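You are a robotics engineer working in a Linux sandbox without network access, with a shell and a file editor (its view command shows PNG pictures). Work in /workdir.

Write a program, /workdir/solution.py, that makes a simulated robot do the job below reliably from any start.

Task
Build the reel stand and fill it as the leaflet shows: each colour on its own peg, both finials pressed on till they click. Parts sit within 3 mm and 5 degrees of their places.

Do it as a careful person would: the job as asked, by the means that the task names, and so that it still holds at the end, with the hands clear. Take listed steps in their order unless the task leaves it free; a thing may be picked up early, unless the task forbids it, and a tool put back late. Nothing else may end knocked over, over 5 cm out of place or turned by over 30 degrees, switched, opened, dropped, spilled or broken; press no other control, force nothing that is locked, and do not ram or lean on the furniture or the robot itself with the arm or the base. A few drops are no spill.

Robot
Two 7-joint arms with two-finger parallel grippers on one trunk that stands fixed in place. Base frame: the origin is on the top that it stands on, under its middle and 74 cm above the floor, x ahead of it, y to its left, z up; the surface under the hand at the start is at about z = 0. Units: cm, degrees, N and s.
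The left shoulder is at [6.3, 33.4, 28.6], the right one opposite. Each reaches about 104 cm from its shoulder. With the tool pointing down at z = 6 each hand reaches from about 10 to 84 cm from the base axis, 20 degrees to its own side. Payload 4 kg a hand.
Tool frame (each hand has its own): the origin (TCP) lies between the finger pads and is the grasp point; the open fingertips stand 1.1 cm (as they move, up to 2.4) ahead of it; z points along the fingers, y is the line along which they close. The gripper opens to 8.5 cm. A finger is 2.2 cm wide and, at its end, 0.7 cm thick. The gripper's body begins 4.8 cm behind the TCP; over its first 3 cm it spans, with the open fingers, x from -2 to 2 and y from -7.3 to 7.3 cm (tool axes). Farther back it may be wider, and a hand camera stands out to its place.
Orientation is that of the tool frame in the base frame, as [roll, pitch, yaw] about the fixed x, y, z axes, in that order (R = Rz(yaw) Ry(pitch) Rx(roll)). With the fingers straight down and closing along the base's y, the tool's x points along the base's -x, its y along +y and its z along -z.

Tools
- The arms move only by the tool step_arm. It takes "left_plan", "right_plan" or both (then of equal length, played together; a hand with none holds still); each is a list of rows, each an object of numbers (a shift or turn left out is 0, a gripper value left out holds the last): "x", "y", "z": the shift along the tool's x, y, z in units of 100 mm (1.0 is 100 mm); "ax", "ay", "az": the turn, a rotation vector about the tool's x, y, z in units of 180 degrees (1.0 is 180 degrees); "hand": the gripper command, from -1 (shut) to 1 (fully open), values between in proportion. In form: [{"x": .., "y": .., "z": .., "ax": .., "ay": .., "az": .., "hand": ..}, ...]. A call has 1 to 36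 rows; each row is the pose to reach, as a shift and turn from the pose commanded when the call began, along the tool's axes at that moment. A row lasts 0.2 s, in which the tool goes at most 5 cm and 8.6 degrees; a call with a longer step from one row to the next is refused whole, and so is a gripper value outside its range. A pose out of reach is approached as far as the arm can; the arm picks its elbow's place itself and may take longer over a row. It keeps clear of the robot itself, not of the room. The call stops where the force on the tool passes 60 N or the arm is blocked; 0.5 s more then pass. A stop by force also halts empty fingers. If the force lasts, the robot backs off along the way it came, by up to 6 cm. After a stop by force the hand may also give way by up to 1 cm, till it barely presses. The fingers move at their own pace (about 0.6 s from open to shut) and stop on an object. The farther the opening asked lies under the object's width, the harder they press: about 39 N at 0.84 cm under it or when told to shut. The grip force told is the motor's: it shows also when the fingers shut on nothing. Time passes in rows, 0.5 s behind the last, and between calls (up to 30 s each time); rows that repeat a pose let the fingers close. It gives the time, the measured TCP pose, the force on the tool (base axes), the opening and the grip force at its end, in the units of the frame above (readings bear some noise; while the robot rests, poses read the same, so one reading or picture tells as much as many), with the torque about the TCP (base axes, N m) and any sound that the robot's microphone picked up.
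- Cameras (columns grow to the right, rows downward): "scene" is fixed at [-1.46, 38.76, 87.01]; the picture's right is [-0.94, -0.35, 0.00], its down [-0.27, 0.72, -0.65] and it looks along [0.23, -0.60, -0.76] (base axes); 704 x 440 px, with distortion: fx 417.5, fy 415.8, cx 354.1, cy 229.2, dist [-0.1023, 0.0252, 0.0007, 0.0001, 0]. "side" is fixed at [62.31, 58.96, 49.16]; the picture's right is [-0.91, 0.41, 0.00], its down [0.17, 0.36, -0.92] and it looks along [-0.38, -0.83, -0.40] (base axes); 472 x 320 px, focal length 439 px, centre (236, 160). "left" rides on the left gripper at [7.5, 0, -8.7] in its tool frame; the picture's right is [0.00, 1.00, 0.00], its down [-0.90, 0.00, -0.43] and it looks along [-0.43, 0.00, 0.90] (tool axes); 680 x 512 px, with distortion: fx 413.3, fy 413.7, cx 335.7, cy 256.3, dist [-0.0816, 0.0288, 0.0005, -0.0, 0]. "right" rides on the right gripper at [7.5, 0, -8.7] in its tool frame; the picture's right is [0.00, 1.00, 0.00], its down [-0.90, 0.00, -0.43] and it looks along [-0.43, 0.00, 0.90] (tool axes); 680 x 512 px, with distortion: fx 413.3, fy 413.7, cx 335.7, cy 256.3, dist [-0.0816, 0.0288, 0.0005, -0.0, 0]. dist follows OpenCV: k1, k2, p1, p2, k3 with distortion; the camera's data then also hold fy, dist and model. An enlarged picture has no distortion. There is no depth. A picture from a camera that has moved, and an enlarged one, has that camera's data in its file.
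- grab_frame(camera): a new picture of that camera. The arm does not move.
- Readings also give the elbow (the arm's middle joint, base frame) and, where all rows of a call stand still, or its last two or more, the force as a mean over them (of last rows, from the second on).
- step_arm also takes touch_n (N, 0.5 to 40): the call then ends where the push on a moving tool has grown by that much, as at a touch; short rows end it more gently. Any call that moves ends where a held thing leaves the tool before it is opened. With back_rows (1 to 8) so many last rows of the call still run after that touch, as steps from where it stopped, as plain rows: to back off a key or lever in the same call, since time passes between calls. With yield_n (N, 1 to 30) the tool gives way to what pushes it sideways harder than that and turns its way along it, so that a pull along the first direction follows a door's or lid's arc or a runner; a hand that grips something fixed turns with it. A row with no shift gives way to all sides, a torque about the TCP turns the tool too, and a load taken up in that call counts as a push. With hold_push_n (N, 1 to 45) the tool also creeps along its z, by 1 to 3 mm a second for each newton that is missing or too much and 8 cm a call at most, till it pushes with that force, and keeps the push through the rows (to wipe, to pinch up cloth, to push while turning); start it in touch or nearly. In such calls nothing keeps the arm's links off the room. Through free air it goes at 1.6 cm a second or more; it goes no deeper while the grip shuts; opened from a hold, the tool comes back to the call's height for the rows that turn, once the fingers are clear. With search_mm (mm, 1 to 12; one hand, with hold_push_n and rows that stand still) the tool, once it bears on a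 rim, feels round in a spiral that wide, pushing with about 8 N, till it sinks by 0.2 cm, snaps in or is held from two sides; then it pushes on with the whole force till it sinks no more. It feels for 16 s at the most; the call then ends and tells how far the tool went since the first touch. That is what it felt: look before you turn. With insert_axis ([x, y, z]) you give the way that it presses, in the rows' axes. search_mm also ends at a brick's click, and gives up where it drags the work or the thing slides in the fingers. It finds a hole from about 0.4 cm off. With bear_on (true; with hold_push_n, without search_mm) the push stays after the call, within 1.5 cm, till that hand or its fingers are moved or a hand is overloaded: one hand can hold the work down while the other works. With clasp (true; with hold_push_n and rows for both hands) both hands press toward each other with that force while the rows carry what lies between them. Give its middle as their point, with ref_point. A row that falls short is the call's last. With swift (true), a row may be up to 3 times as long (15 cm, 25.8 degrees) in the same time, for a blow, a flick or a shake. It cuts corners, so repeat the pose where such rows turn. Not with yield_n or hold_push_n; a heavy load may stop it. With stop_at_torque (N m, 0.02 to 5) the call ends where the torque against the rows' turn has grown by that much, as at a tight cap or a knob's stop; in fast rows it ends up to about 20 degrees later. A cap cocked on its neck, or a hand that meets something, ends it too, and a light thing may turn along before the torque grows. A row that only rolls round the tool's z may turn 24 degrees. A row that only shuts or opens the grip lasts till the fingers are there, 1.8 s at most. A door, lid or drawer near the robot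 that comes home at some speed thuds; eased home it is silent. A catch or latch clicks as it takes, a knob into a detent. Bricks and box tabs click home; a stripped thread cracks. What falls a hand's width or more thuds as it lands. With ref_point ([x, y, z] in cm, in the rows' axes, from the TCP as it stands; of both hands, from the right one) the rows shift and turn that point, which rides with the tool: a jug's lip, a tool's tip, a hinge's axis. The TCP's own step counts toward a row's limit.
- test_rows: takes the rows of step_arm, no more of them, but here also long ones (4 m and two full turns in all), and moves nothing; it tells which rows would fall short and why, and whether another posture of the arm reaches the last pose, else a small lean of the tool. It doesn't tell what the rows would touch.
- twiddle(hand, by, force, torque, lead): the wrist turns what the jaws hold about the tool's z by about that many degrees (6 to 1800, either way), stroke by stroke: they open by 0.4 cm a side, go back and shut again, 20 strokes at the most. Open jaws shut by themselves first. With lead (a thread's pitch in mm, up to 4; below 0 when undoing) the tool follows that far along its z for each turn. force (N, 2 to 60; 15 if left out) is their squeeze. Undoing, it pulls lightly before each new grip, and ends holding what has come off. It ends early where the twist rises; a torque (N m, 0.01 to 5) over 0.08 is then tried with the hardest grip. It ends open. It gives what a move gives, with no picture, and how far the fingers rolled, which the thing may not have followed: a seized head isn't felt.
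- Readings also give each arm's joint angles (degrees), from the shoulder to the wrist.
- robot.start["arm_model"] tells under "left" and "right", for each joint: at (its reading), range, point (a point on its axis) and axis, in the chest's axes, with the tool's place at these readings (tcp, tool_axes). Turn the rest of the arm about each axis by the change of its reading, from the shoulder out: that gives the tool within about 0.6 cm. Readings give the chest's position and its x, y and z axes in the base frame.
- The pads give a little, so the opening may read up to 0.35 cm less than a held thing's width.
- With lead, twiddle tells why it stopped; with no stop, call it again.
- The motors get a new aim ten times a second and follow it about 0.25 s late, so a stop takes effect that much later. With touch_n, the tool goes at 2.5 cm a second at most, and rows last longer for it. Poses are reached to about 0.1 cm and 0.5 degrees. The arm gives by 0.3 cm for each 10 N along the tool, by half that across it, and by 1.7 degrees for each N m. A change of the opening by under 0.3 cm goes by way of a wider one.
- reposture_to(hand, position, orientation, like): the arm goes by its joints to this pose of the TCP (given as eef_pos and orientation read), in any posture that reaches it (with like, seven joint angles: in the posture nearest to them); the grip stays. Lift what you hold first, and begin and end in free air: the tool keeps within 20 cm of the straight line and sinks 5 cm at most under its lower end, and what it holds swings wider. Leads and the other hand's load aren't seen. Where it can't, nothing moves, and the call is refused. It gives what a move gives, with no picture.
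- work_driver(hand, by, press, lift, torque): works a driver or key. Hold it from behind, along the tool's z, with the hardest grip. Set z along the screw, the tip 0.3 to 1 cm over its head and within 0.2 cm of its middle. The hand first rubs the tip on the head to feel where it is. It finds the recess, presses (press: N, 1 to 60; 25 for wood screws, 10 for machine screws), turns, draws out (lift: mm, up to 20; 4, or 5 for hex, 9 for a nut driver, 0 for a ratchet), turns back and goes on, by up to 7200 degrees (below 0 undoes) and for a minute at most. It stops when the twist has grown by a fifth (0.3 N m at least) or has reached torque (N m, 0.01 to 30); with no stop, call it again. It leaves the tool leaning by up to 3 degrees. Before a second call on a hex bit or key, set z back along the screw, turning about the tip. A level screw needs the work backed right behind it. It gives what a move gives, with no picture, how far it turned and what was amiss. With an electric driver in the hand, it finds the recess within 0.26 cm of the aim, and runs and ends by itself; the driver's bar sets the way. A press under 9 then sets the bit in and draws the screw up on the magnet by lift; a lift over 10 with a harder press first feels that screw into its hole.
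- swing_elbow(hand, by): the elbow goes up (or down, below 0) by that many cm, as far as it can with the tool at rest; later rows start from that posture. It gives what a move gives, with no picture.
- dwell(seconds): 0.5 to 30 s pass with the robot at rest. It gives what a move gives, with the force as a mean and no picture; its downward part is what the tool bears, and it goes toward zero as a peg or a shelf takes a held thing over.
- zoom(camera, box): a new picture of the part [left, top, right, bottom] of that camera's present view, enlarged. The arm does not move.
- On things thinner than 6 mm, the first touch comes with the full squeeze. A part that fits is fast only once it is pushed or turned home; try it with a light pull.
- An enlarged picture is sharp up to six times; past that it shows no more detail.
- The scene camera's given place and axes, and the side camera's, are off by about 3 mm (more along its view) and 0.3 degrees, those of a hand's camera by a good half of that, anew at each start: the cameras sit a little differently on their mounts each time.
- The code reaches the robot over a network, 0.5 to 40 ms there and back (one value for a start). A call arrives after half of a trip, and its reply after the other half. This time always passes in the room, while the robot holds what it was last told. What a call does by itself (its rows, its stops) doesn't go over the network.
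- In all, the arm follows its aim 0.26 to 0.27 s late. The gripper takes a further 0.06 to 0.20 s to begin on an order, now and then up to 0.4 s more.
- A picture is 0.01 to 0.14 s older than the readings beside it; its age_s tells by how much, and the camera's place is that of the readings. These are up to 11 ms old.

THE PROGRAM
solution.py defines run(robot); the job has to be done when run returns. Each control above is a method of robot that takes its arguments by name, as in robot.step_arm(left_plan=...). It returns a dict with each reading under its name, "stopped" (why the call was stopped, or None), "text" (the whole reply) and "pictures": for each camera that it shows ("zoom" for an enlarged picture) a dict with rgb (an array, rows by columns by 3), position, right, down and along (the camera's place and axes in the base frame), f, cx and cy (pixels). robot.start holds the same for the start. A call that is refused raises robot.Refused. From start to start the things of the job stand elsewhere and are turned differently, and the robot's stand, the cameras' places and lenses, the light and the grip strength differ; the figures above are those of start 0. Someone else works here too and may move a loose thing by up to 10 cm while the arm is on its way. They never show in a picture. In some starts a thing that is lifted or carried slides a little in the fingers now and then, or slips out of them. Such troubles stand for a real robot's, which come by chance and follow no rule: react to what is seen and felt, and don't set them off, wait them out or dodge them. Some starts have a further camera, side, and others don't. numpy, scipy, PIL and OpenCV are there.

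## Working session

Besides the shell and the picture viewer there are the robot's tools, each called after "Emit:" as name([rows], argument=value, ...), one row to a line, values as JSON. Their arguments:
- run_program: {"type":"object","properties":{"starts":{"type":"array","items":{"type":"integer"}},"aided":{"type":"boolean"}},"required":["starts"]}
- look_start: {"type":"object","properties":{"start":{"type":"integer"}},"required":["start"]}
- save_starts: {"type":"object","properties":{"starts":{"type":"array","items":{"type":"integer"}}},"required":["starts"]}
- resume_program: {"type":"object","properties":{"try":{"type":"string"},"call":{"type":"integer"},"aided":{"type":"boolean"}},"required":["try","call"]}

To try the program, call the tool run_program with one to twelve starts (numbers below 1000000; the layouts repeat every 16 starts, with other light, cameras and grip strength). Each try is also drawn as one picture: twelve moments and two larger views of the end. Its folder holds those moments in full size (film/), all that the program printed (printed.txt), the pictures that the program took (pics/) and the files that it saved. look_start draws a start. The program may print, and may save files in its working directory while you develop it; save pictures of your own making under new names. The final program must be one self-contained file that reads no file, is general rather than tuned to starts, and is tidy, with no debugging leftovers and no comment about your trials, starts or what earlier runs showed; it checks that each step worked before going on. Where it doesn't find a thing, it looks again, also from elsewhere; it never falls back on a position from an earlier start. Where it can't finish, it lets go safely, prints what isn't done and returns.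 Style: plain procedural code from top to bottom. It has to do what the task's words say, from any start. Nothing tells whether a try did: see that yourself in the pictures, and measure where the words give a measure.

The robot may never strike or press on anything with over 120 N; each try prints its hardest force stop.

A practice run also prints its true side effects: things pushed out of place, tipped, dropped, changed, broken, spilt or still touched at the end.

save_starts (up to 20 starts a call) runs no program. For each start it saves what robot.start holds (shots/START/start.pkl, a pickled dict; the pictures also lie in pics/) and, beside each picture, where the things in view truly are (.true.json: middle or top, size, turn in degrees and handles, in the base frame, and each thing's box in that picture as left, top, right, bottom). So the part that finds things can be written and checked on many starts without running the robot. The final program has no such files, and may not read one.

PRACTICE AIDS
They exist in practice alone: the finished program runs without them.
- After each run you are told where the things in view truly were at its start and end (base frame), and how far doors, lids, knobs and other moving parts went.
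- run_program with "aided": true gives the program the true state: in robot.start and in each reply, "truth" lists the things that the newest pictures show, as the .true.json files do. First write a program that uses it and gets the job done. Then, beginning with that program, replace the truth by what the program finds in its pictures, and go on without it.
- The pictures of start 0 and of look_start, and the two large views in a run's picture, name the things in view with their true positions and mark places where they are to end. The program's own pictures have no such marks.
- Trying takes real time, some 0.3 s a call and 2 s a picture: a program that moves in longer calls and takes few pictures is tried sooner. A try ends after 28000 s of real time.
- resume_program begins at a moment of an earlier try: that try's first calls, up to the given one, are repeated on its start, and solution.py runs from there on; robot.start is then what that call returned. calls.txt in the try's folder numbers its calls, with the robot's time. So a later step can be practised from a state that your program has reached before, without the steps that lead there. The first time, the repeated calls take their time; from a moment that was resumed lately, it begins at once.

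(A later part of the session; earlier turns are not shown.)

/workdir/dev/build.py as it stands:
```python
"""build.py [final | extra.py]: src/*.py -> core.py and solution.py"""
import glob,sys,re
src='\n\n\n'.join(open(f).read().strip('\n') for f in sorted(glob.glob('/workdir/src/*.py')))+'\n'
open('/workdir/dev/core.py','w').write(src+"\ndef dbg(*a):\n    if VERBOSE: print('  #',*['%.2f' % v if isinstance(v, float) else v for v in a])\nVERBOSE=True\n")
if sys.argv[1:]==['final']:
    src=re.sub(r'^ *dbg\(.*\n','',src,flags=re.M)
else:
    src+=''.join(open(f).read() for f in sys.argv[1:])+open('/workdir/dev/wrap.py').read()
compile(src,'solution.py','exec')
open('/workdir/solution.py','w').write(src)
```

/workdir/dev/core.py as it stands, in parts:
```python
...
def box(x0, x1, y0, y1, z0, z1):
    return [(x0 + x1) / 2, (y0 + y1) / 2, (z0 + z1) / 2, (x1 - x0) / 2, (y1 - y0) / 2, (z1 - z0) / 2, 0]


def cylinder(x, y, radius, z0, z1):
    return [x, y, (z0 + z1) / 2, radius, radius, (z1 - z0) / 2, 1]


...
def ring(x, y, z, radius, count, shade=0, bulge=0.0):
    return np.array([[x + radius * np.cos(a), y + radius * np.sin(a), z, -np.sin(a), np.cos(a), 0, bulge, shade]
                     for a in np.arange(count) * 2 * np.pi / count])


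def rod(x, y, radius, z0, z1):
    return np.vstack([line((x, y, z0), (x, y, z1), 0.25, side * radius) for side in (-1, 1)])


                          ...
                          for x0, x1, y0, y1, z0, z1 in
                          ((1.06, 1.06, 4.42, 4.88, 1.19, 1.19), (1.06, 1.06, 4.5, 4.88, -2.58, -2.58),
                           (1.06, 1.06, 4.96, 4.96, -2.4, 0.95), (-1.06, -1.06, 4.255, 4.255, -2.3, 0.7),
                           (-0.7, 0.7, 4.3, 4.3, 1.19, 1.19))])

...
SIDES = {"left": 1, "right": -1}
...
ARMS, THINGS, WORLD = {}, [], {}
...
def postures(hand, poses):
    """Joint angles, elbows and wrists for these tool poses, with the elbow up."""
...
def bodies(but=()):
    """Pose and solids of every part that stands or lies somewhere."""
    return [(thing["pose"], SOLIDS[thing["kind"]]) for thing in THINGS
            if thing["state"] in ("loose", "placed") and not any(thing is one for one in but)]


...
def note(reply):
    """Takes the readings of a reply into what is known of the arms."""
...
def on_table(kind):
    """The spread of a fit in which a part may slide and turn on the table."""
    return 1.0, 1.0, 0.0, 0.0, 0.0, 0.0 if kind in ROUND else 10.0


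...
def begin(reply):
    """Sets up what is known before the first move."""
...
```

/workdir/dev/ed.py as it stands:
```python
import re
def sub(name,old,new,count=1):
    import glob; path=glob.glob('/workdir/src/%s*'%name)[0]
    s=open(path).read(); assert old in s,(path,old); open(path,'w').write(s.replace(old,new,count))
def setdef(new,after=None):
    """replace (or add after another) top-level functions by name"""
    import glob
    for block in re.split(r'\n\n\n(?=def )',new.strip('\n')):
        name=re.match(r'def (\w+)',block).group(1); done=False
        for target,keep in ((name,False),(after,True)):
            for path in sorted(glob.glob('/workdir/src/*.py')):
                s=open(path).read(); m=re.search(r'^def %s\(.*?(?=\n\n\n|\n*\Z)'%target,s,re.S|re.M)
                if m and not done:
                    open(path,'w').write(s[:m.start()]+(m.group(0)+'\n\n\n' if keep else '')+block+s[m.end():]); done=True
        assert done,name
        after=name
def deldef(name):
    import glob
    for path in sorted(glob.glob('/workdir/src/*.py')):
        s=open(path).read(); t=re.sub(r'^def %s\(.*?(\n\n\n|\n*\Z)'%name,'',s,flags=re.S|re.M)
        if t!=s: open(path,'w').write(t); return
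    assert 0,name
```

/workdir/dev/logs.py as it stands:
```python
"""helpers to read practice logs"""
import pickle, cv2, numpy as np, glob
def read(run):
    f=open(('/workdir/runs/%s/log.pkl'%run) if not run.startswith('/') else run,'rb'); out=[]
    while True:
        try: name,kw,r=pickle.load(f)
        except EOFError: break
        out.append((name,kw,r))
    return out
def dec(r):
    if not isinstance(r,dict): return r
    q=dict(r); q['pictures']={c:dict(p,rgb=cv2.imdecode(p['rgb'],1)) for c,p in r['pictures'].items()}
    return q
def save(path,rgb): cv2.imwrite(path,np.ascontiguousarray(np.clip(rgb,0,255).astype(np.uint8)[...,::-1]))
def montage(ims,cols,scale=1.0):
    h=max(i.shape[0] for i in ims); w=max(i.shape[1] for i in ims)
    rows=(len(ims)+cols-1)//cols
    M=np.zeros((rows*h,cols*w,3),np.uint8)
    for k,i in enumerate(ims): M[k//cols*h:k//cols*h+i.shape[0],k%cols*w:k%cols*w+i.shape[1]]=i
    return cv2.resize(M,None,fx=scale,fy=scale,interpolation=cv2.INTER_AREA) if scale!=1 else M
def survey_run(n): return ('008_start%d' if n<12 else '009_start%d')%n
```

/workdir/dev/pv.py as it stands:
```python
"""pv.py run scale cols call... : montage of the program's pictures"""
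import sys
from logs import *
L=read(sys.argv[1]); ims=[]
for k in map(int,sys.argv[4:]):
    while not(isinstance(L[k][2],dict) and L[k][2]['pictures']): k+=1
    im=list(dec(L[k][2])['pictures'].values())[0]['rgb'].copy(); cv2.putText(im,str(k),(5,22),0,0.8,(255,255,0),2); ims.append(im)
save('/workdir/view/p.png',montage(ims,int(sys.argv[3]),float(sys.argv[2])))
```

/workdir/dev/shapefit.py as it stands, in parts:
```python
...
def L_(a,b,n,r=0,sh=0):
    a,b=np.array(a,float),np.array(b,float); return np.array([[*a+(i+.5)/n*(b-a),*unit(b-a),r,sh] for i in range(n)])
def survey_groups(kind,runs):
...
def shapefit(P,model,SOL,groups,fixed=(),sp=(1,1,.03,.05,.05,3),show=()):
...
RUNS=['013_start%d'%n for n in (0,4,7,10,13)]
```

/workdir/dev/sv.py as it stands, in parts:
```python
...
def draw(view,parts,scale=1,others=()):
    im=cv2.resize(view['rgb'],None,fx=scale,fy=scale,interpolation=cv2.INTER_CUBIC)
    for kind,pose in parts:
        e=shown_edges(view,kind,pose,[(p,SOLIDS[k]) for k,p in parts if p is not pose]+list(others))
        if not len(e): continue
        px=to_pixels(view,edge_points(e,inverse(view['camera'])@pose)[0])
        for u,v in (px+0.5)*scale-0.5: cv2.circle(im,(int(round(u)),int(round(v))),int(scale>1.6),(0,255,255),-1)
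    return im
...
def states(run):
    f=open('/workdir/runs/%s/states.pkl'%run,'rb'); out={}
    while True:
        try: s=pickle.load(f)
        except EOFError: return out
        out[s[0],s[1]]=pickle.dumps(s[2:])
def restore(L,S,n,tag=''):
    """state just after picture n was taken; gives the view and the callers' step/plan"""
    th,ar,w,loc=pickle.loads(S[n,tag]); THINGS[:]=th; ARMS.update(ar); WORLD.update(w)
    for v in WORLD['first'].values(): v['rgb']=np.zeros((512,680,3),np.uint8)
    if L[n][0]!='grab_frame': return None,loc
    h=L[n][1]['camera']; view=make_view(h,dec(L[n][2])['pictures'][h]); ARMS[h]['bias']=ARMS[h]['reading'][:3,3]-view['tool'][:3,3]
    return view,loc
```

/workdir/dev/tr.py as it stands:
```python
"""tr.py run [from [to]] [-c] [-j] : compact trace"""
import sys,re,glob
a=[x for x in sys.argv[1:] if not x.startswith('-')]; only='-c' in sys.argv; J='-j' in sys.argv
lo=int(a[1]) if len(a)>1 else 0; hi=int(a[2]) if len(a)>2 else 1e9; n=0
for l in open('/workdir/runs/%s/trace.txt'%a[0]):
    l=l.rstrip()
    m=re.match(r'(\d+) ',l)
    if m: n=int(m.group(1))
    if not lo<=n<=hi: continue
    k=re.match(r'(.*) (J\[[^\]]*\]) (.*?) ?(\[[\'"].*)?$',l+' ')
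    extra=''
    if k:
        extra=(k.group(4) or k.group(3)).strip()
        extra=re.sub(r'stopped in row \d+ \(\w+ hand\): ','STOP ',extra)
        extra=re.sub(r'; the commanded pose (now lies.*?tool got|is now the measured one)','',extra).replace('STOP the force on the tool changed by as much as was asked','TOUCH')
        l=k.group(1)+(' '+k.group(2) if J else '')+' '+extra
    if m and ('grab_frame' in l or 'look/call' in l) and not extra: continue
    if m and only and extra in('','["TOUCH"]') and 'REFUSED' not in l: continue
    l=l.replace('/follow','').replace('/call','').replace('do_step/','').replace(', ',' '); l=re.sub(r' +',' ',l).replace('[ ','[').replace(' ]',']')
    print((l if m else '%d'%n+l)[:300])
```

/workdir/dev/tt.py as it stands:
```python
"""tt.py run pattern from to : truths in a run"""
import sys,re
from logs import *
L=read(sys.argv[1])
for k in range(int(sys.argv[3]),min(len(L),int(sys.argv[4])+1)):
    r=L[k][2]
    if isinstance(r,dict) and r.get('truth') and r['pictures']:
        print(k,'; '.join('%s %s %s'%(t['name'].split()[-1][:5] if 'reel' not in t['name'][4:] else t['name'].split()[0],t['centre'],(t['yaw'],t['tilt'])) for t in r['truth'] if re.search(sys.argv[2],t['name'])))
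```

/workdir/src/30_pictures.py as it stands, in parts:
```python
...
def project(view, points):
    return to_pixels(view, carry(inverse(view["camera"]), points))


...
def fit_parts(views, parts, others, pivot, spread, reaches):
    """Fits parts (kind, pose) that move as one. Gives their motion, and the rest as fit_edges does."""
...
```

```bash
cd /workdir/dev && python3 - <<'E'
from ed import *
sub('15','''((1.06, 1.06, 4.42, 4.88, 1.19, 1.19), (1.06, 1.06, 4.5, 4.88, -2.58, -2.58),
                           (1.06, 1.06, 4.96, 4.96, -2.4, 0.95), (-1.06, -1.06, 4.255, 4.255, -2.3, 0.7),
                           (-0.7, 0.7, 4.3, 4.3, 1.19, 1.19))])''','''((1.06, 1.06, 4.42, 4.88, 0.838, 0.838), (1.06, 1.06, 4.5, 4.88, -2.577, -2.577),
                           (1.06, 1.06, 4.95, 4.95, -2.4, 0.7), (-1.06, -1.06, 4.241, 4.241, -2.3, 0.6),
                           (-0.7, 0.7, 4.286, 4.286, 1.19, 1.19))])''')
E
python3 build.py; python3 tt.py 013_start0 pink 555 640 | cut -c1-100;  python3 pv.py 013_start0 0.9 3 560 566 572 578 584 590
```

```text
562 pink [18.2, -47.0, 1.4] (25.0, 90)
571 pink [18.2, -47.0, 1.4] (25.0, 90)
580 pink [18.2, -47.0, 1.4] (25.0, 90)
590 pink [18.2, -47.0, 1.4] (25.0, 90)
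```

View /workdir/view/p.png

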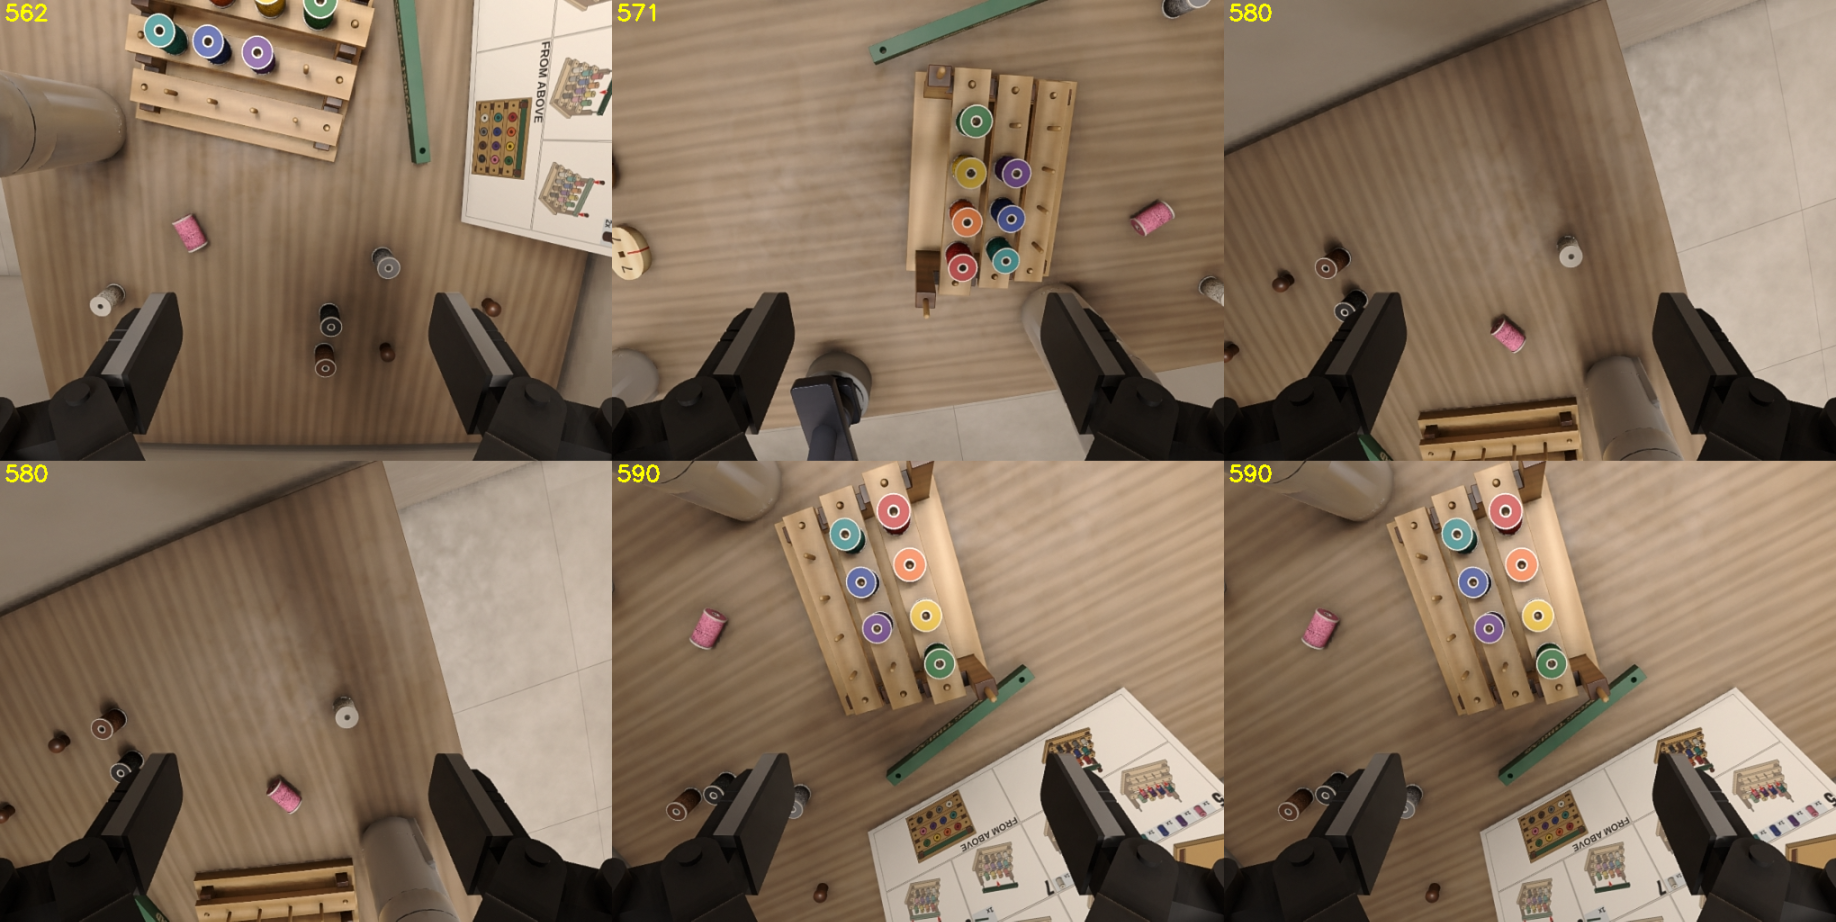

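```bash
cd /workdir/dev && cat > t18.py <<'E'
from sv import *
ims=[]; run='013_start0'; L,S=read(run),states(run)
for n in (562,571,580,590):
    v,_=restore(L,S,n); c=project(v,np.array([18.2,-47,1.4])).astype(int); print(v['camera'][:3,3]-[18.2,-47,1.4])
    ims.append(cv2.resize(v['rgb'][c[1]-32:c[1]+32,c[0]-32:c[0]+32],None,fx=5,fy=5,interpolation=cv2.INTER_CUBIC))
save('/workdir/view/p.png',np.hstack(ims))
E
python3 t18.py
```

```text
[14.78 13.44 46.83]
[16.79 29.34 46.73]
[-12.28 -26.07  46.76]
[ 9.13 25.34 46.69]
```

View /workdir/view/p.png

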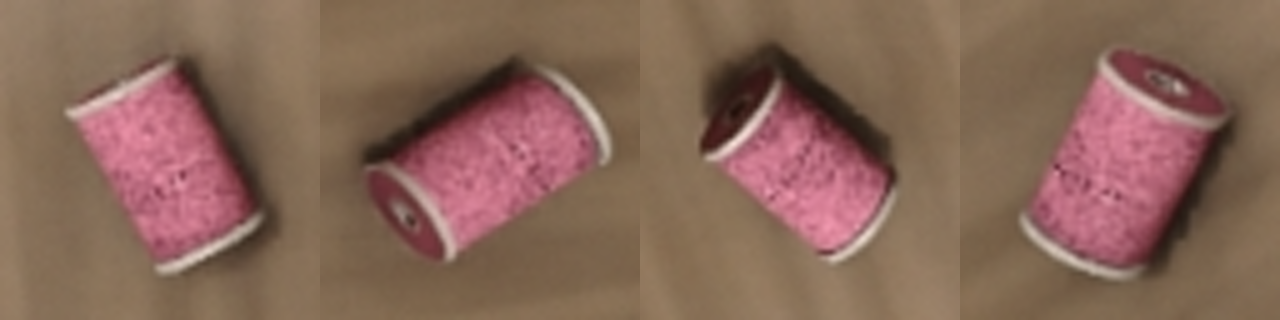

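```bash
cd /workdir/dev && cat >> shapefit.py <<'E'
def close_groups(kind,runs,most=60):
    out=[]
    for run in runs:
        L,S=read(run),states(run); seen=set()
        for (n,tag) in S:
            if tag: continue
            th,ar,w,loc=pickle.loads(S[n,tag]); h=L[n][1]['camera']
            if 'step' not in loc or ar[h]['holds'] is not None or ar[h]['reading'][2,3]>20: continue
            near=[i for i,t in enumerate(th) if t['kind']==kind and t['state']=='loose' and np.linalg.norm((t['pose']-ar[h]['reading'])[:2,3])<(3 if kind=='reel' else 14) and (kind!='reel' or i not in seen)]
            if near:
                v,loc=restore(L,S,n); seen|=set(near)
                for i in near:
                    t=THINGS[i]; m,d,sh,c=fit_parts([v],[(kind,t['pose'])],bodies([t]),t['pose'],on_table(kind),(.4,.2,.1))
                    if sh>.5: out.append([[v],m@t['pose'],bodies([t]),np.zeros(6)])
    return out[:most]
E
cat > t26.py <<'E'
from shapefit import *
def reel(q): return dict(rim=ring(0,0,q['zr'],q['R']-q['b'],44,1,q['b']),label=ring(0,0,4.4,q['l'],20,-1),inner=ring(0,0,4.4,q['i'],12,1),hole=ring(0,0,4.4,q['h'],20,-1),
   foot=ring(0,0,q['t'],q['r'],32,-1),low=ring(0,0,q['zl'],q['R']-q['b'],16,0,q['b']),rod=rod(0,0,q['r'],.5,3.9))
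P=dict(zr=4.3,zl=.1,R=1.47,b=.12,l=1.33,i=.53,h=.4,t=.2,r=1.39); SOL=np.array([cylinder(0,0,1.33,0,4.38),cylinder(0,0,1.4,4.22,4.38)])
shapefit(P,reel,SOL,close_groups('reel',RUNS),show=('',))
shapefit(P,reel,SOL,survey_groups('reel',RUNS)[::2],show=('',))
def fin(q): return dict(knob=ring(0,0,q['z'],q['R']-q['b'],48,0,q['b']),foot=ring(0,0,0,q['f'],32,-1),rod1=rod(0,0,q['r1'],.1,.6),rod2=rod(0,0,q['r2'],.6,1.1))
P=dict(z=1.8,R=1.08,b=.82,f=.89,r1=.89,r2=.89); SOL=np.array([cylinder(0,0,.83,0,2.2),cylinder(0,0,1.03,1.7,1.9)])
shapefit(P,fin,SOL,close_groups('finial',RUNS),show=('',))
shapefit(P,fin,SOL,survey_groups('finial',RUNS),show=('',))
def ob(x0,x1,y0,y1,z,sh):
    c=[(x0,y0,z),(x1,y0,z),(x1,y1,z),(x0,y1,z)]; return np.vstack([L_(c[i-1],c[i],n,0,sh) for i,n in enumerate((30,30 if x1-x0>5 else 6)*2)])
def base(q): return dict(top=ob(-q['x'],q['x'],-q['y'],q['y'],q['z'],1),low=ob(-q['x0'],q['x0'],-q['y0'],q['y0'],0,0),slot=np.vstack([ob(s*q['s']-q['a'],s*q['s']+q['a'],-q['b'],q['b'],q['z'],-1) for s in(-1,1)]))
shapefit(dict(x=12.5,y=9.7,z=1.8,x0=12.5,y0=9.7,s=10.5,a=.96,b=8.56),base,np.array([box(-12.4,12.4,-9.6,9.6,-.2,1.7)]),survey_groups('base',RUNS),show=('',))
E
python3 t26.py
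```

```text
zr=4.33 zl=0.18 R=1.44 b=0.28 l=1.34 i=0.51 h=0.38 t=0.40 r=1.38
rim 1144 95 [-0.14 -0.01  0.13] | label 520 100 [-0.15  0.03  0.14] | inner 312 100 [-0.09 -0.01  0.1 ] | hole 520 99 [-0.23  0.04  0.17] | foot 428 95 [-0.32 -0.14  0.1 ] | low 231 73 [-0.95 -0.03  0.28] | rod 430 90 [-0.3  -0.    0.27] | 
 [ 0. -0. -0. -0. -0. -0.]
zr=4.42 zl=0.28 R=1.48 b=0.18 l=1.28 i=0.54 h=0.32 t=0.47 r=1.36
rim 5268 99 [-0.17 -0.    0.21] | label 2415 97 [-0.27 -0.02  0.18] | inner 1462 98 [-0.16  0.    0.22] | hole 2426 97 [-0.25 -0.02  0.16] | foot 2370 97 [-0.29 -0.12  0.11] | low 1324 75 [-0.86 -0.07  0.23] | rod 3041 87 [-0.34 -0.04  0.27] | 
 [ 0.    0.04  0.03 -0.   -0.    0.  ]
z=1.79 R=1.09 b=1.00 f=0.89 r1=0.89 r2=0.91
knob 464 93 [-0.24  0.04  0.22] | foot 173 83 [-0.13 -0.05  0.13] | rod1 18 94 [-0.11  0.07  0.11] | rod2 11 63 [-0.33  0.17  0.39] | 
 [-0.   -0.    0.   -0.    0.    0.01]
z=1.80 R=1.09 b=1.08 f=0.89 r1=0.92 r2=0.98
knob 2320 85 [-0.15 -0.    0.2 ] | foot 868 94 [-0.22 -0.01  0.17] | rod1 137 84 [-0.23  0.01  0.27] | rod2 115 78 [-0.5  -0.14  0.32] | 
 [-0.01  0.01  0.01 -0.    0.    0.  ]
x=12.47 y=9.66 z=1.80 x0=12.47 y0=9.70 s=10.50 a=0.98 b=8.57
top 4164 100 [-0.11  0.01  0.12] | low 1408 75 [-0.56 -0.04  0.34] | slot 5104 99 [-0.14 -0.02  0.12] | 
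 [-0.   -0.    0.01 -0.01  0.02  0.  ]
```

```bash
cd /workdir/dev && python3 tr.py 013_start4 79 93 | cut -c1-170; python3 tr.py 013_start7 65 91 -c | grep -v reel | cut -c1-170;  python3 tt.py 013_start7 cheek 55 100 | cut -c1-150
```

```text
79 # stand [-0.01 0.01 -0.05] -0.05 [0. 0.01 0.01 0.02] 0.90 395
79 # seated left cheek [0.1 0.02 0.04] [0.24 -1.24 -0.] 0.22 [0.01 0.17 0.] 0.85 290
79 # STEP right cheek right ('right' 22) [28.39 -52.02] None
80 t164 travel r p[35.28 -52.67 22.42] F[-0.2 0.3 -0.1] w4.25 g0 
81 t165 travel/settle r p[35.36 -52.75 22.44] F[0.7 0.2 -0.2] w4.25 g0 
84 t167 take r p[35.36 -52.75 22.44] F[1.1 0.1 -0.5] w4.25 g0 
85 t171 glide r p[35.4 -52.8 13.67] F[-0.2 -0.3 0.4] w4.25 g0 
86 t172 take/settle r p[35.37 -52.71 13.39] F[-0.5 0.1 0.8] w4.25 g0 
87 t174 set_opening r p[35.41 -52.75 13.39] F[-0.1 -0.4 0.6] w1.75 g24 
88 t175 glide r p[35.45 -52.74 18.46] F[0.0 0.1 -1.7] w0.58 g22 
89 t184 travel r p[26.76 -54.69 37.1] F[-0.7 1.0 -0.4] w8.53 g0 
90 t185 travel r p[26.44 -54.75 37.86] F[-0.1 0.3 -0.4] w8.53 g0 
91 t186 travel/settle r p[26.45 -54.76 37.86] F[-0.4 0.1 0.1] w8.53 g0 
93 # found cheek [29.9 -52.18 0.] 0.50
93 # STEP right cheek right ('right' 22) [29.9 -52.18] None
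65 # wall 0 73.50 86
65 # wall -90 93.50 79
65 # calibration [0.03 -0.03 0.1 0.14 -0.04 -0.13 0.08 0.1 0.02 -0.03 0.03 0. -0.1 -0.01 0.23 0.06 0.02 0.04] 0.95775396
65 # found leaflet [53.52 -33.22 0.] 0.70
65 # found cheek [30.06 -52.05 0.] 0.68
65 # found cheek [31.45 -57.27 0.] 0.67
65 # found rail [32.47 -15.19 0.] 0.86
65 # found rail [30.92 -8.66 0.] 0.84
65 # found rail [49.12 -0.92 0.] 0.82
65 # calibration [0.02 -0.03 0.06 0.14 -0.04 -0.13 0.07 0.1 -0. -0.02 0.03 -0.07 -0.1 -0.01 0.23 0.04 0.01 0.] 0.89159614
65 # found bar [45.33 -31.45 0.] 0.84
65 # found finial [41.89 -49.97 0.] 0.76
65 # found finial [19.69 -60.29 0.] 0.75
65 # wall 0 73.50 66
65 # wall -90 93.50 78
65 # STEP left cheek right ('right' 8) [31.46 -57.27] None
70 # doubtful cheek [30.05 -52.08] 0.63 239
70 # doubtful finial [41.89 -49.97] 0.37 73
70 # found cheek [30.1 -52.08 0.] 0.31
77 # found finial [41.87 -49.99 0.] 0.50
77 # STEP left cheek right ('right' 4) [31.5 -57.31] None
84 # doubtful cheek [30.1 -52.08] 0.70 289
84 # doubtful cheek [31.5 -57.31] 0.73 332
84 # doubtful finial [41.87 -49.99] 0.39 71
84 # found cheek [31.51 -57.28 0.] 0.42
84 # found cheek [30.14 -52.03 0.] 0.38
91 # found finial [41.89 -49.98 0.] 0.50
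91 # STEP left cheek right ('right' 4) [31.51 -57.28] None
57 cheek [30.0, -52.0, 8.4] (-93.0, 0); cheek [31.4, -57.3, 8.4] (-85.0, 0)
61 cheek [30.0, -52.0, 8.4] (-93.0, 0); cheek [31.4, -57.3, 8.4] (-85.0, 0)
65 cheek [30.0, -52.0, 8.4] (-93.0, 0); cheek [31.4, -57.3, 8.4] (-85.0, 0)
70 cheek [30.0, -52.0, 8.4] (-93.0, 0); cheek [31.4, -57.3, 8.4] (-85.0, 0)
77 cheek [30.0, -52.0, 8.4] (-93.0, 0); cheek [31.4, -57.3, 8.4] (-85.0, 0)
84 cheek [30.0, -52.0, 8.4] (-93.0, 0); cheek [31.4, -57.3, 8.4] (-85.0, 0)
91 cheek [30.0, -52.0, 8.4] (-93.0, 0); cheek [31.4, -57.3, 8.4] (-85.0, 0)
98 cheek [30.0, -52.0, 8.4] (-93.0, 0); cheek [31.4, -57.3, 8.4] (-85.0, 0)
```

```bash
cd /workdir/dev && python3 tr.py 013_start2 0 26 -j | cut -c1-260; python3 - <<'E'
from logs import *
L=read('013_start2'); print(L[0][2]['text'][:700]); st=dec(L[0][2]); save('/workdir/view/p.png',montage([st['pictures'][c]['rgb'] for c in st['pictures']],2))
E
```

```text
0 # wall 0 71.50 64
0 # wall -90 53.50 40
1 t6 travel r p[26.92 -39.2 36.96] F[0.4 0.1 -0.1] w8.51 g0 J[54 -24 42 107 17 92 -76] ['the right upper arm leant on something up to 43 N' 'hardest press of base trunk or arm so far: 39 N' 'stops so far: 1' 'STOP the arm was blocked (upper arm on something ou
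2 t14 travel l p[28.39 -2.11 38.03] F[0.2 0.7 -0.1] w8.50 g0 J[83 22 36 69 -6 100 -134] ['hardest press of base trunk or arm so far: 39 N' 'stops so far: 1']
3 t15 travel l p[28.01 -2.05 38.01] F[-0.3 1.2 -0.7] w8.50 g0 J[84 22 37 70 -6 100 -139] ['hardest press of base trunk or arm so far: 39 N' 'stops so far: 1']
4 t17 travel/settle l p[28.04 -2.03 38.06] F[-0.2 -0.3 0.3] w8.50 g0 J[75 21 22 69 -2 100 -144] ['hardest press of base trunk or arm so far: 39 N' 'stops so far: 1']
5 t18 travel/settle l p[28.03 -2.04 38.01] F[-0.6 0.6 0.3] w8.50 g0 J[66 20 7 69 3 99 -149] ['hardest press of base trunk or arm so far: 39 N' 'stops so far: 1']
6 t19 travel/settle l p[28.01 -2.05 38.01] F[-0.1 0.4 -0.1] w8.50 g0 J[62 20 1 69 5 100 -151] ['hardest press of base trunk or arm so far: 39 N' 'stops so far: 1']
7 t20 look_over/look l p[28.0 -2.04 37.98] F[0.1 0.0 -0.3] w8.50 g0 J[62 20 1 69 5 100 -151] ['hardest press of base trunk or arm so far: 39 N' 'stops so far: 1']
8 # found base [30.73 6.6 0.] 0.61
9 t23 travel r p[27.87 -39.98 37.69] F[-0.1 -0.2 -1.3] w8.51 g0 J[57 -23 45 105 18 93 -59] ['the right upper arm leant on something up to 44 N' 'hardest press of base trunk or arm so far: 42 N' 'stops so far: 2' 'STOP the arm was blocked (upper arm on somethin
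10 t27 travel l p[35.64 18.62 38.01] F[-0.3 0.3 1.2] w8.50 g0 J[34 -4 3 98 6 78 -32] ['hardest press of base trunk or arm so far: 42 N' 'stops so far: 2']
11 t28 travel/settle l p[35.64 18.62 38.0] F[-0.7 0.3 -0.4] w8.50 g0 J[34 -4 3 98 6 78 -32] ['hardest press of base trunk or arm so far: 42 N' 'stops so far: 2']
12 t29 look_over/look l p[35.64 18.62 38.01] F[0.6 -0.4 -0.1] w8.50 g0 J[34 -4 3 98 6 78 -32] ['hardest press of base trunk or arm so far: 42 N' 'stops so far: 2']
13 # wall 0 64.50 66
13 # wall -90 53.50 40
14 t32 travel r p[28.71 -40.6 38.53] F[0.0 0.0 -0.5] w8.51 g0 J[60 -23 49 102 19 94 -42] ['the right upper arm leant on something up to 52 N' 'hardest press of base trunk or arm so far: 46 N' 'stops so far: 3' 'STOP the arm was blocked (upper arm on something 
15 t36 travel l p[35.72 14.6 37.98] F[-0.6 0.0 0.0] w8.50 g0 J[40 9 1 84 8 94 -128] ['hardest press of base trunk or arm so far: 46 N' 'stops so far: 3']
16 t36 travel/settle l p[35.71 14.6 37.99] F[0.2 0.3 0.0] w8.50 g0 J[40 9 1 84 8 94 -128] ['hardest press of base trunk or arm so far: 46 N' 'stops so far: 3']
17 t37 look_over/look l p[35.71 14.6 37.99] F[-0.7 0.2 -0.3] w8.50 g0 J[40 9 1 84 8 94 -128] ['hardest press of base trunk or arm so far: 46 N' 'stops so far: 3']
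18 # wall 0 71.50 84
18 # wall -90 53.50 40
19 t40 travel r p[29.48 -41.35 39.18] F[-0.1 -0.2 0.1] w8.51 g0 J[62 -22 52 100 19 96 -25] ['the right upper arm leant on something up to 52 N' 'hardest press of base trunk or arm so far: 46 N' 'stops so far: 4' 'STOP the arm was blocked (upper arm on somethin
20 t43 travel l p[35.83 38.62 38.2] F[-0.4 0.6 0.5] w8.50 g0 J[17 -3 17 96 11 87 -91] ['hardest press of base trunk or arm so far: 46 N' 'stops so far: 4']
21 t44 travel/settle l p[35.67 38.62 38.03] F[0.1 -0.7 0.4] w8.50 g0 J[3 -2 4 96 10 86 -90] ['hardest press of base trunk or arm so far: 46 N' 'stops so far: 4']
22 t45 look_over/look l p[35.66 38.61 38.03] F[-0.5 -0.1 -0.9] w8.50 g0 J[4 -2 4 96 10 86 -90] ['hardest press of base trunk or arm so far: 46 N' 'stops so far: 4']
23 # wall 0 72.50 103
23 # wall -90 53.50 40
24 t48 travel r p[30.4 -41.92 40.06] F[0.0 -0.3 0.5] w8.51 g0 J[66 -21 55 97 20 97 -7] ['the right upper arm leant on something up to 49 N' 'hardest press of base trunk or arm so far: 46 N' 'stops so far: 5' 'STOP the arm was blocked (upper arm on something ou
25 t54 travel l p[30.66 18.7 38.06] F[1.3 -0.9 -0.4] w8.50 g0 J[23 -7 3 100 -9 83 71] ['hardest press of base trunk or arm so far: 46 N' 'stops so far: 5']
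26 t55 travel/settle l p[30.74 18.61 38.05] F[0.4 0.4 -1.1] w8.50 g0 J[23 -7 3 100 -9 83 71] ['hardest press of base trunk or arm so far: 46 N' 'stops so far: 5']
time: 0.0
left_eef_pos: [54.29, 2.83, 34.22]
left_orientation: [180.0, 0.0, 180.0]
left_wrist_force: [-0.3, 0.0, -0.3]
left_moment: [0.02, 0.0, -0.01]
left_grip_width: 8.5
left_grip_force: 0.1
left_joint angles: [24.9, 38.8, -18.0, 46.0, 11.2, 96.5, 142.2]
left_elbow: [29.9, 22.55, 61.45]
right_eef_pos: [50.0, -42.44, 31.69]
right_orientation: [180.0, 0.1, -179.9]
right_wrist_force: [0.4, 0.7, -0.5]
right_moment: [0.02, 0.0, 0.0]
right_grip_width: 8.51
right_grip_force: 0.0
right_joint angles: [28.2, 28.5, 65.9, 82.3, -25.9, 85.6, -143.0]
right_elbow: [24.84, -24.22, 65.47]
chest position: [-0.0, -0.01, 28.6]
chest axes: [[1.0, 0.0004, 0.0], [-0.0004, 1.0, 0.0], [0.0, 0.0, 1.0]]
```

View /workdir/view/p.png

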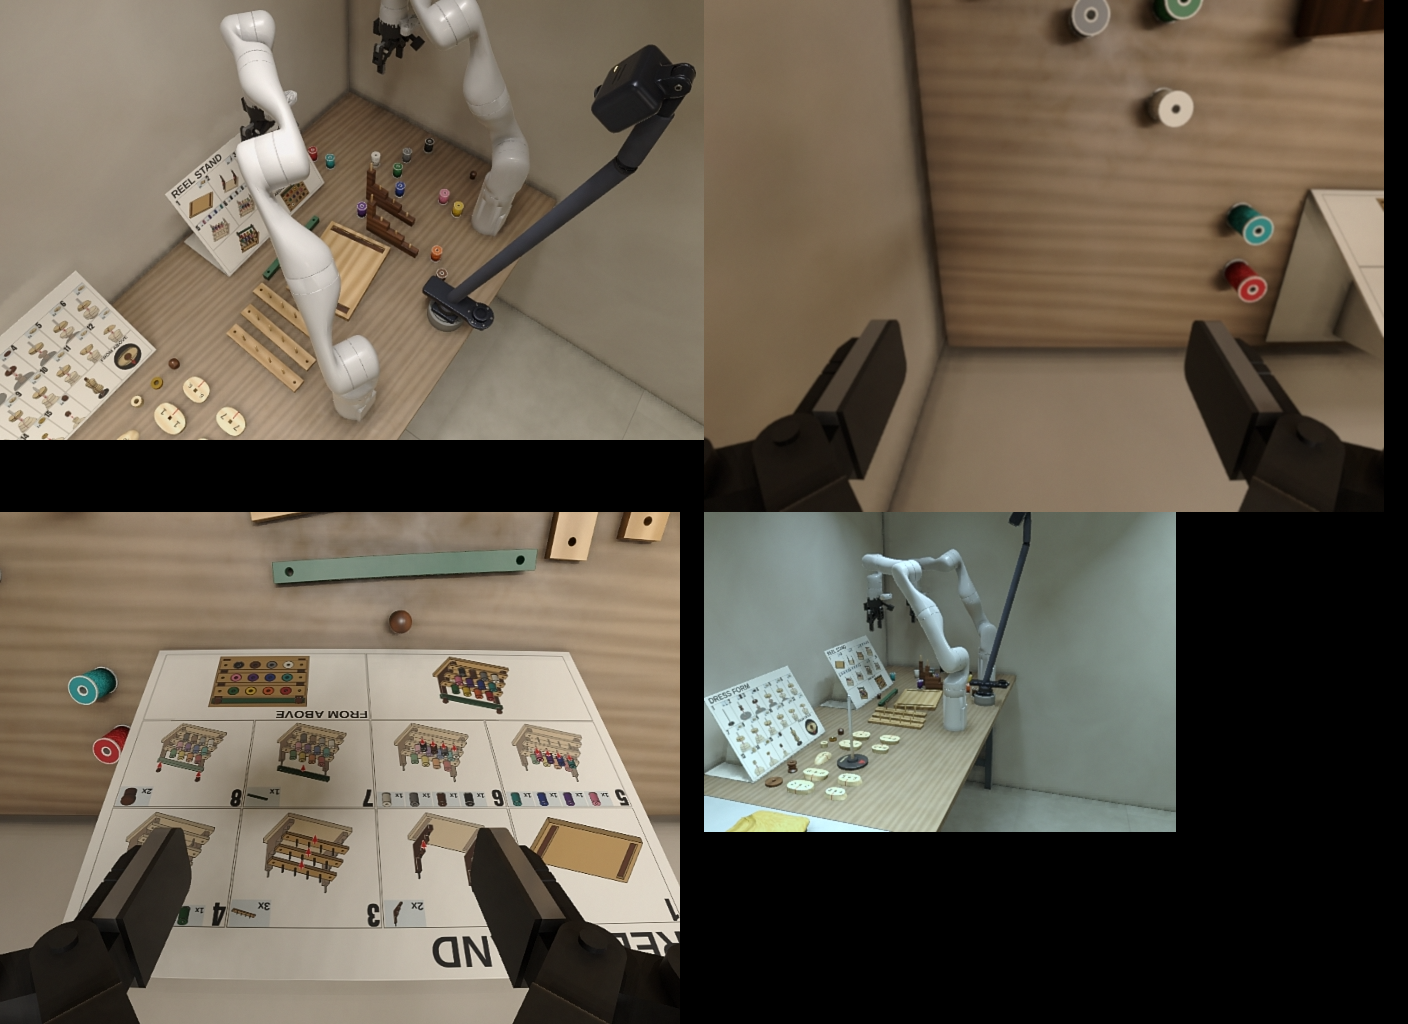

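```bash
cd /workdir/dev && cat > t27.py <<'E'
from sv import *
import sys
for run in sys.argv[1:]:
    L=read(run); begin(dec(L[0][2])); D=[]
    for k,(nm,kw,r) in enumerate(L):
        if isinstance(r,dict) and 'left_eef_pos' in r:
            note(r)
            for h in SIDES:
                if h+'_plan' in kw: D.append((np.linalg.norm(postures(h,ARMS[h]['reading'][None])[1][0]-ARMS[h]['elbow']),k,h[0]))
    print(run,np.percentile([d[0] for d in D],[50,90]),['%.1f@%d%s'%d for d in sorted(D)[::-1][:9]])
E
python3 t27.py 013_start{0,2,4,7,10,13}; python3 st.py 013_start2 013_start10 | cut -c1-200;  python3 tr.py 013_start2 255 300 -c | cut -c1-150 | head -50
```

```text
013_start0 [0.86 5.1 ] ['35.5@229r', '20.1@228r', '15.7@563r', '11.4@247r', '11.0@244r', '9.4@572r', '9.0@547r', '8.9@216r', '8.2@9l']
013_start2 [1.52 6.68] ['19.9@43r', '18.7@53r', '16.7@14r', '16.5@1r', '16.5@9r', '15.7@19r', '15.6@24r', '15.0@34r', '9.1@80r']
013_start4 [0.97 6.47] ['8.2@222r', '8.2@282r', '8.0@281r', '8.0@221r', '7.7@305l', '7.2@361r', '7.1@360r', '7.1@23l', '6.8@5l']
013_start7 [0.88 2.85] ['14.4@407l', '12.1@237r', '10.4@406l', '7.8@37l', '6.3@72r', '6.3@321r', '6.3@17r', '6.0@86r', '5.9@85r']
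013_start10 [1.07 4.67] ['16.4@50r', '15.2@49r', '6.1@151l', '5.4@122l', '5.4@31r', '4.9@141l', '4.4@3l', '3.8@169l', '3.7@91r']
013_start13 [0.96 3.15] ['10.1@534r', '9.2@441r', '8.9@545r', '8.8@440r', '8.6@533r', '7.5@397r', '6.9@173l', '6.9@415r', '6.8@574r']
== 013_start2
 STOP@1 o STOP@9 o STOP@14 o STOP@19 o STOP@24 o o STOP@43 o o noway noway noway noway noway noway noway noway noway o noway noway noway noway noway noway noway noway noway o noway o
87 left ch r0: (0.13 0.18) S0.11/0.71/287
119 right ch r0: (0.07 0.12) S0.16/0.75/289
147 bottom ra r0: SLIP@157 o
166 bottom ra l2: (0.11 0.12) S0.05/0.92/256
193 middle ra l2: (0.07 0.10) S0.06/0.94/252
221 top ra r0: L0.74/4 (0.01 0.12) S0.13/0.67/277
253 red re r0: o
263 red re l0: o o o o
297 red re l0: o
307 red re l0: o o o o o
346 red re l0: o
355 red re l0:
358 red re l1: o o o o o
392 red re l3: noway noway
== 013_start10
 o o o o o o o o o
48 left ch r0: (0.11 0.15) S0.31/0.86/291
81 right ch r0: (0.08 0.14) S0.19/0.80/289
109 bottom ra l0: (0.19 0.27) S0.05/0.91/281
140 middle ra l2: (0.04 0.12) S0.07/0.94/260
255 t459 travel/settle r p[63.66 -21.04 13.64] F[-4.2 -1.3 5.0] w5.55 g0 ['hardest press of base trunk or arm so far: 46 N' 'stops so far: 6']
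256 t460 take/look r p[63.66 -21.04 13.63] F[-3.8 -1.9 4.7] w5.55 g0 ['hardest press of base trunk or arm so far: 46 N' 'stops so far: 6']
257 # doubtful reel [57.21 -21.73] 0.14 136
257 # doubtful reel [63.72 -20.84] 0.08 137
258 t465 travel r p[33.88 -43.3 42.9] F[0.3 0.1 0.7] w5.30 g0 ['hardest press of base trunk or arm so far: 46 N' 'stops so far: 6']
259 t466 travel/settle r p[34.02 -43.23 42.91] F[-0.4 0.3 1.2] w5.30 g0 ['hardest press of base trunk or arm so far: 46 N' 'stops so far: 6']
260 t472 travel l p[46.63 -8.37 37.75] F[-0.6 -0.4 -0.4] w8.46 g0 ['hardest press of base trunk or arm so far: 46 N' 'stops so far: 6']
261 t474 travel/settle l p[46.45 -8.49 38.09] F[0.1 -0.5 -0.6] w8.46 g0 ['hardest press of base trunk or arm so far: 46 N' 'stops so far: 6']
262 t475 look_over/look l p[46.47 -8.48 38.04] F[1.0 0.2 -0.1] w8.46 g0 ['hardest press of base trunk or arm so far: 46 N' 'stops so far: 6']
263 # found reel [57.94 -26.53 0.] 0.58
263 # found reel [50.81 -2.92 0.] 0.30
263 # STEP red reel left ('left' 0) [50.81 -2.92] None
264 t480 travel l p[50.83 -2.9 13.47] F[0.1 0.4 -0.1] w5.27 g0 ['hardest press of base trunk or arm so far: 46 N' 'stops so far: 6']
265 t481 travel/settle l p[50.77 -2.95 13.48] F[0.1 -0.2 0.0] w5.27 g0 ['hardest press of base trunk or arm so far: 46 N' 'stops so far: 6']
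266 t482 travel/settle l p[50.77 -2.92 13.46] F[0.7 -0.8 0.2] w5.27 g0 ['hardest press of base trunk or arm so far: 46 N' 'stops so far: 6']
267 t483 take/look l p[50.77 -2.92 13.46] F[-0.3 -0.8 0.7] w5.27 g0 ['hardest press of base trunk or arm so far: 46 N' 'stops so far: 6']
268 # doubtful bar [46.04 9.24] 0.53 119
268 # doubtful reel [50.81 -2.92] 0.19 137
268 # doubtful finial [51.26 9.34] 0.10 72
269 t492 travel l p[11.69 62.81 42.71] F[0.6 0.0 0.5] w5.27 g0 ['hardest press of base trunk or arm so far: 46 N' 'stops so far: 6']
270 t493 travel l p[11.07 62.63 43.05] F[0.6 0.1 0.0] w5.27 g0 ['hardest press of base trunk or arm so far: 46 N' 'stops so far: 6']
271 t494 travel/settle l p[11.16 62.63 42.95] F[0.7 -0.3 -0.3] w5.27 g0 ['hardest press of base trunk or arm so far: 46 N' 'stops so far: 6']
272 t496 travel/settle l p[11.15 62.6 42.96] F[0.6 0.4 1.1] w5.27 g0 ['hardest press of base trunk or arm so far: 46 N' 'stops so far: 6']
273 t497 travel/settle l p[11.15 62.59 42.98] F[-0.3 0.2 0.3] w5.27 g0 ['hardest press of base trunk or arm so far: 46 N' 'stops so far: 6']
274 t501 travel r p[51.0 -2.85 37.84] F[-0.1 0.5 0.3] w8.52 g0 ['hardest press of base trunk or arm so far: 46 N' 'stops so far: 6']
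275 t503 travel/settle r p[51.1 -2.85 37.97] F[0.5 0.2 0.5] w8.52 g0 ['hardest press of base trunk or arm so far: 46 N' 'stops so far: 6']
276 t504 look_over/look r p[51.09 -2.85 37.97] F[0.0 -0.2 -0.5] w8.52 g0 ['hardest press of base trunk or arm so far: 46 N' 'stops so far: 6']
278 t508 travel r p[34.04 -43.37 42.97] F[-0.4 -0.6 0.0] w8.52 g0 ['hardest press of base trunk or arm so far: 46 N' 'stops so far: 6']
279 t510 travel/settle r p[34.07 -43.2 42.91] F[0.4 -0.6 -0.2] w8.52 g0 ['hardest press of base trunk or arm so far: 46 N' 'stops so far: 6']
280 t515 travel l p[53.32 22.9 37.85] F[-0.4 0.2 1.2] w8.49 g0 ['hardest press of base trunk or arm so far: 46 N' 'stops so far: 6']
281 t516 travel/settle l p[53.19 22.84 37.96] F[0.1 0.3 0.2] w8.49 g0 ['hardest press of base trunk or arm so far: 46 N' 'stops so far: 6']
282 t518 travel/settle l p[53.19 22.85 37.97] F[-0.3 0.5 0.3] w8.49 g0 ['hardest press of base trunk or arm so far: 46 N' 'stops so far: 6']
283 t519 look_over/look l p[53.2 22.86 37.96] F[-0.7 0.1 -0.1] w8.49 g0 ['hardest press of base trunk or arm so far: 46 N' 'stops so far: 6']
285 t524 travel l p[24.57 6.08 38.03] F[1.2 -1.2 -0.2] w8.49 g0 ['hardest press of base trunk or arm so far: 46 N' 'stops so far: 6']
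286 t525 travel/settle l p[24.59 6.07 38.02] F[-0.1 0.4 0.6] w8.49 g0 ['hardest press of base trunk or arm so far: 46 N' 'stops so far: 6']
287 t526 travel/settle l p[24.59 6.07 38.02] F[0.3 -0.2 0.1] w8.49 g0 ['hardest press of base trunk or arm so far: 46 N' 'stops so far: 6']
288 t528 travel/settle l p[24.59 6.07 38.02] F[0.3 0.0 -1.0] w8.49 g0 ['hardest press of base trunk or arm so far: 46 N' 'stops so far: 6']
289 t529 travel/settle l p[24.59 6.07 38.02] F[-0.1 0.2 -0.8] w8.49 g0 ['hardest press of base trunk or arm so far: 46 N' 'stops so far: 6']
290 t530 travel/settle l p[24.59 6.07 38.02] F[0.2 0.5 0.9] w8.49 g0 ['hardest press of base trunk or arm so far: 46 N' 'stops so far: 6']
291 t532 travel/settle l p[24.59 6.07 38.02] F[0.3 -0.3 1.1] w8.49 g0 ['hardest press of base trunk or arm so far: 46 N' 'stops so far: 6']
292 t532 look_over/look l p[24.59 6.07 38.02] F[0.2 0.8 0.4] w8.49 g0 ['hardest press of base trunk or arm so far: 46 N' 'stops so far: 6']
293 # found reel [49.22 5.04 0.] 0.33
294 t540 travel l p[51.35 7.54 38.02] F[-0.2 0.3 -0.1] w8.49 g0 ['hardest press of base trunk or arm so far: 46 N' 'stops so far: 6']
295 t541 travel/settle l p[51.35 7.54 38.05] F[-0.3 -0.1 0.2] w8.49 g0 ['hardest press of base trunk or arm so far: 46 N' 'stops so far: 6']
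296 t542 look_over/look l p[51.35 7.53 38.04] F[0.4 0.6 -0.2] w8.49 g0 ['hardest press of base trunk or arm so far: 46 N' 'stops so far: 6']
297 # found finial [57.96 -13.56 0.] 0.45
297 # STEP red reel left ('left' 0) [49.22 5.04] None
298 t546 travel l p[49.14 5.13 13.4] F[0.1 -0.2 1.4] w5.29 g0 ['hardest press of base trunk or arm so far: 46 N' 'stops so far: 6']
299 t548 travel/settle l p[49.17 5.1 13.54] F[1.4 -0.1 0.4] w5.29 g0 ['hardest press of base trunk or arm so far: 46 N' 'stops so far: 6']
300 t549 travel/settle l p[49.15 5.08 13.53] F[-0.3 0.5 -0.3] w5.29 g0 ['hardest press of base trunk or arm so far: 46 N' 'stops so far: 6']
```

```bash
cd /workdir/dev && sed -i "s/        l=k.group(1)+/        extra=re.sub(r\"'hardest press[^']*', 'stops so far: \\\\d+'\",'',extra).replace('[]','')\n        l=k.group(1)+/" tr.py; python3 tr.py 013_start0 226 233 -j | cut -c1-130; python3 tr.py 013_start10 48 52 -j | cut -c1-130; python3 tr.py 013_start2 80 87 -c | grep -E "leaf|wall"; cat > t18.py <<'E'
from sv import *
ims=[]; run='013_start2'; L,S=read(run),states(run)
for n in (257,263,277):
    v,_=restore(L,S,n); ims.append(draw(v,[(t['kind'],t['pose']) for t in THINGS if t['state'] in('loose','placed')]+[('leaflet',p) for p,_ in WORLD['leaflets']],1))
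print(WORLD['leaflets'][0][0] if WORLD['leaflets'] else None)
save('/workdir/view/p.png',np.hstack(ims))
E
python3 t18.py
```

```text
226 t370 set_opening r p[19.66 -57.87 4.59] F[-0.3 -1.5 0.4] w2.80 g38 J[-46 31 6 130 14 27 -141] 
227 t372 glide r p[19.69 -57.96 9.59] F[0.3 -0.2 0.6] w2.80 g39 J[-47 23 6 127 12 38 -138] 
228 t380 travel r p[27.69 -28.14 17.51] F[1.2 0.1 -0.1] w2.80 g39 J[-53 30 -85 127 28 61 35] 
229 t384 travel r p[21.2 -20.15 20.48] F[0.3 -0.3 -0.6] w2.80 g38 J[-30 52 -109 126 36 79 85] 
230 t385 travel/settle r p[21.2 -20.13 20.52] F[0.3 -0.7 -0.3] w2.80 g39 J[-34 43 -104 126 31 73 96] 
231 t386 travel/settle r p[21.15 -20.1 20.48] F[0.7 0.9 -0.6] w2.80 g39 J[-37 36 -99 126 26 69 105] 
232 t387 travel/settle r p[21.13 -20.11 20.45] F[-0.5 0.2 -0.7] w2.80 g39 J[-40 28 -94 126 20 65 116] 
233 t389 travel/settle r p[21.14 -20.12 20.45] F[-0.1 0.3 0.4] w2.80 g39 J[-41 22 -89 126 14 63 125] 
48 # wall 0 73.50 112
48 # wall -90 43.50 73
48 # calibration [-0.03 0.01 0.08 -0.08 0.13 -0. -0.02 0.1 -0.17 0.03 -0.01 -0.03 0.14 -0.02 -0.06 0.03 0.02 0.04] 0.9763649
48 # found leaflet [53.73 16.01 0.] 0.69
48 # found cheek [27.34 -10.86 0.] 0.75
48 # found cheek [26.16 -1. 0.] 0.73
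48 # found rail [35.97 34.11 0.] 0.89
48 # found rail [22.05 42.74 0.] 0.86
48 # found rail [39.13 56.02 0.] 0.83
48 # calibration [-0.03 0. 0.06 -0.08 0.13 -0. -0.02 0.1 -0.17 0.03 -0. -0.04 0.13 -0.01 -0.06 0.04 0.02 0.01] 0.922453
48 # found bar [49.1 9.72 0.] 0.94
48 # found reel [52.54 -16.78 0.] 0.78
48 # found reel [33.7 -25.37 0.] 0.74
48 # found reel [42.89 -16.8 0.] 0.74
48 # found reel [18.77 10.06 0.] 0.73
48 # found reel [44.45 -32.57 0.] 0.72
48 # found reel [38.76 -27.04 0.] 0.72
48 # found reel [6.24 10.25 0.] 0.72
48 # found reel [6.25 -12.82 0.] 0.69
48 # found reel [65.44 -18.8 0.] 0.69
48 # found reel [26.64 -25.49 0.] 0.69
48 # found reel [24.85 -20.56 0.] 0.68
48 # found reel [9.78 -22.36 0.] 0.53
48 # found finial [40.31 -6.21 0.] 0.85
48 # found finial [42.18 -0.19 0.] 0.84
48 # wall 0 73.50 75
48 # wall -90 43.50 73
48 # STEP left cheek right ('right' 0) [26.16 -1.] None
49 t116 travel r p[26.31 -0.71 21.59] F[0.3 0.2 1.2] w4.18 g0 J[14 29 -64 104 29 65 74] 
50 t117 travel r p[25.95 -0.92 21.24] F[-0.5 -0.2 0.0] w4.18 g0 J[13 30 -66 105 31 65 76] 
51 t118 travel/settle r p[25.95 -0.91 21.23] F[0.6 0.1 -0.3] w4.18 g0 J[19 24 -53 106 22 61 85] 
52 t120 travel/settle r p[25.95 -0.89 21.22] F[1.2 0.1 -0.9] w4.18 g0 J[29 20 -38 106 14 59 93] 
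None
```

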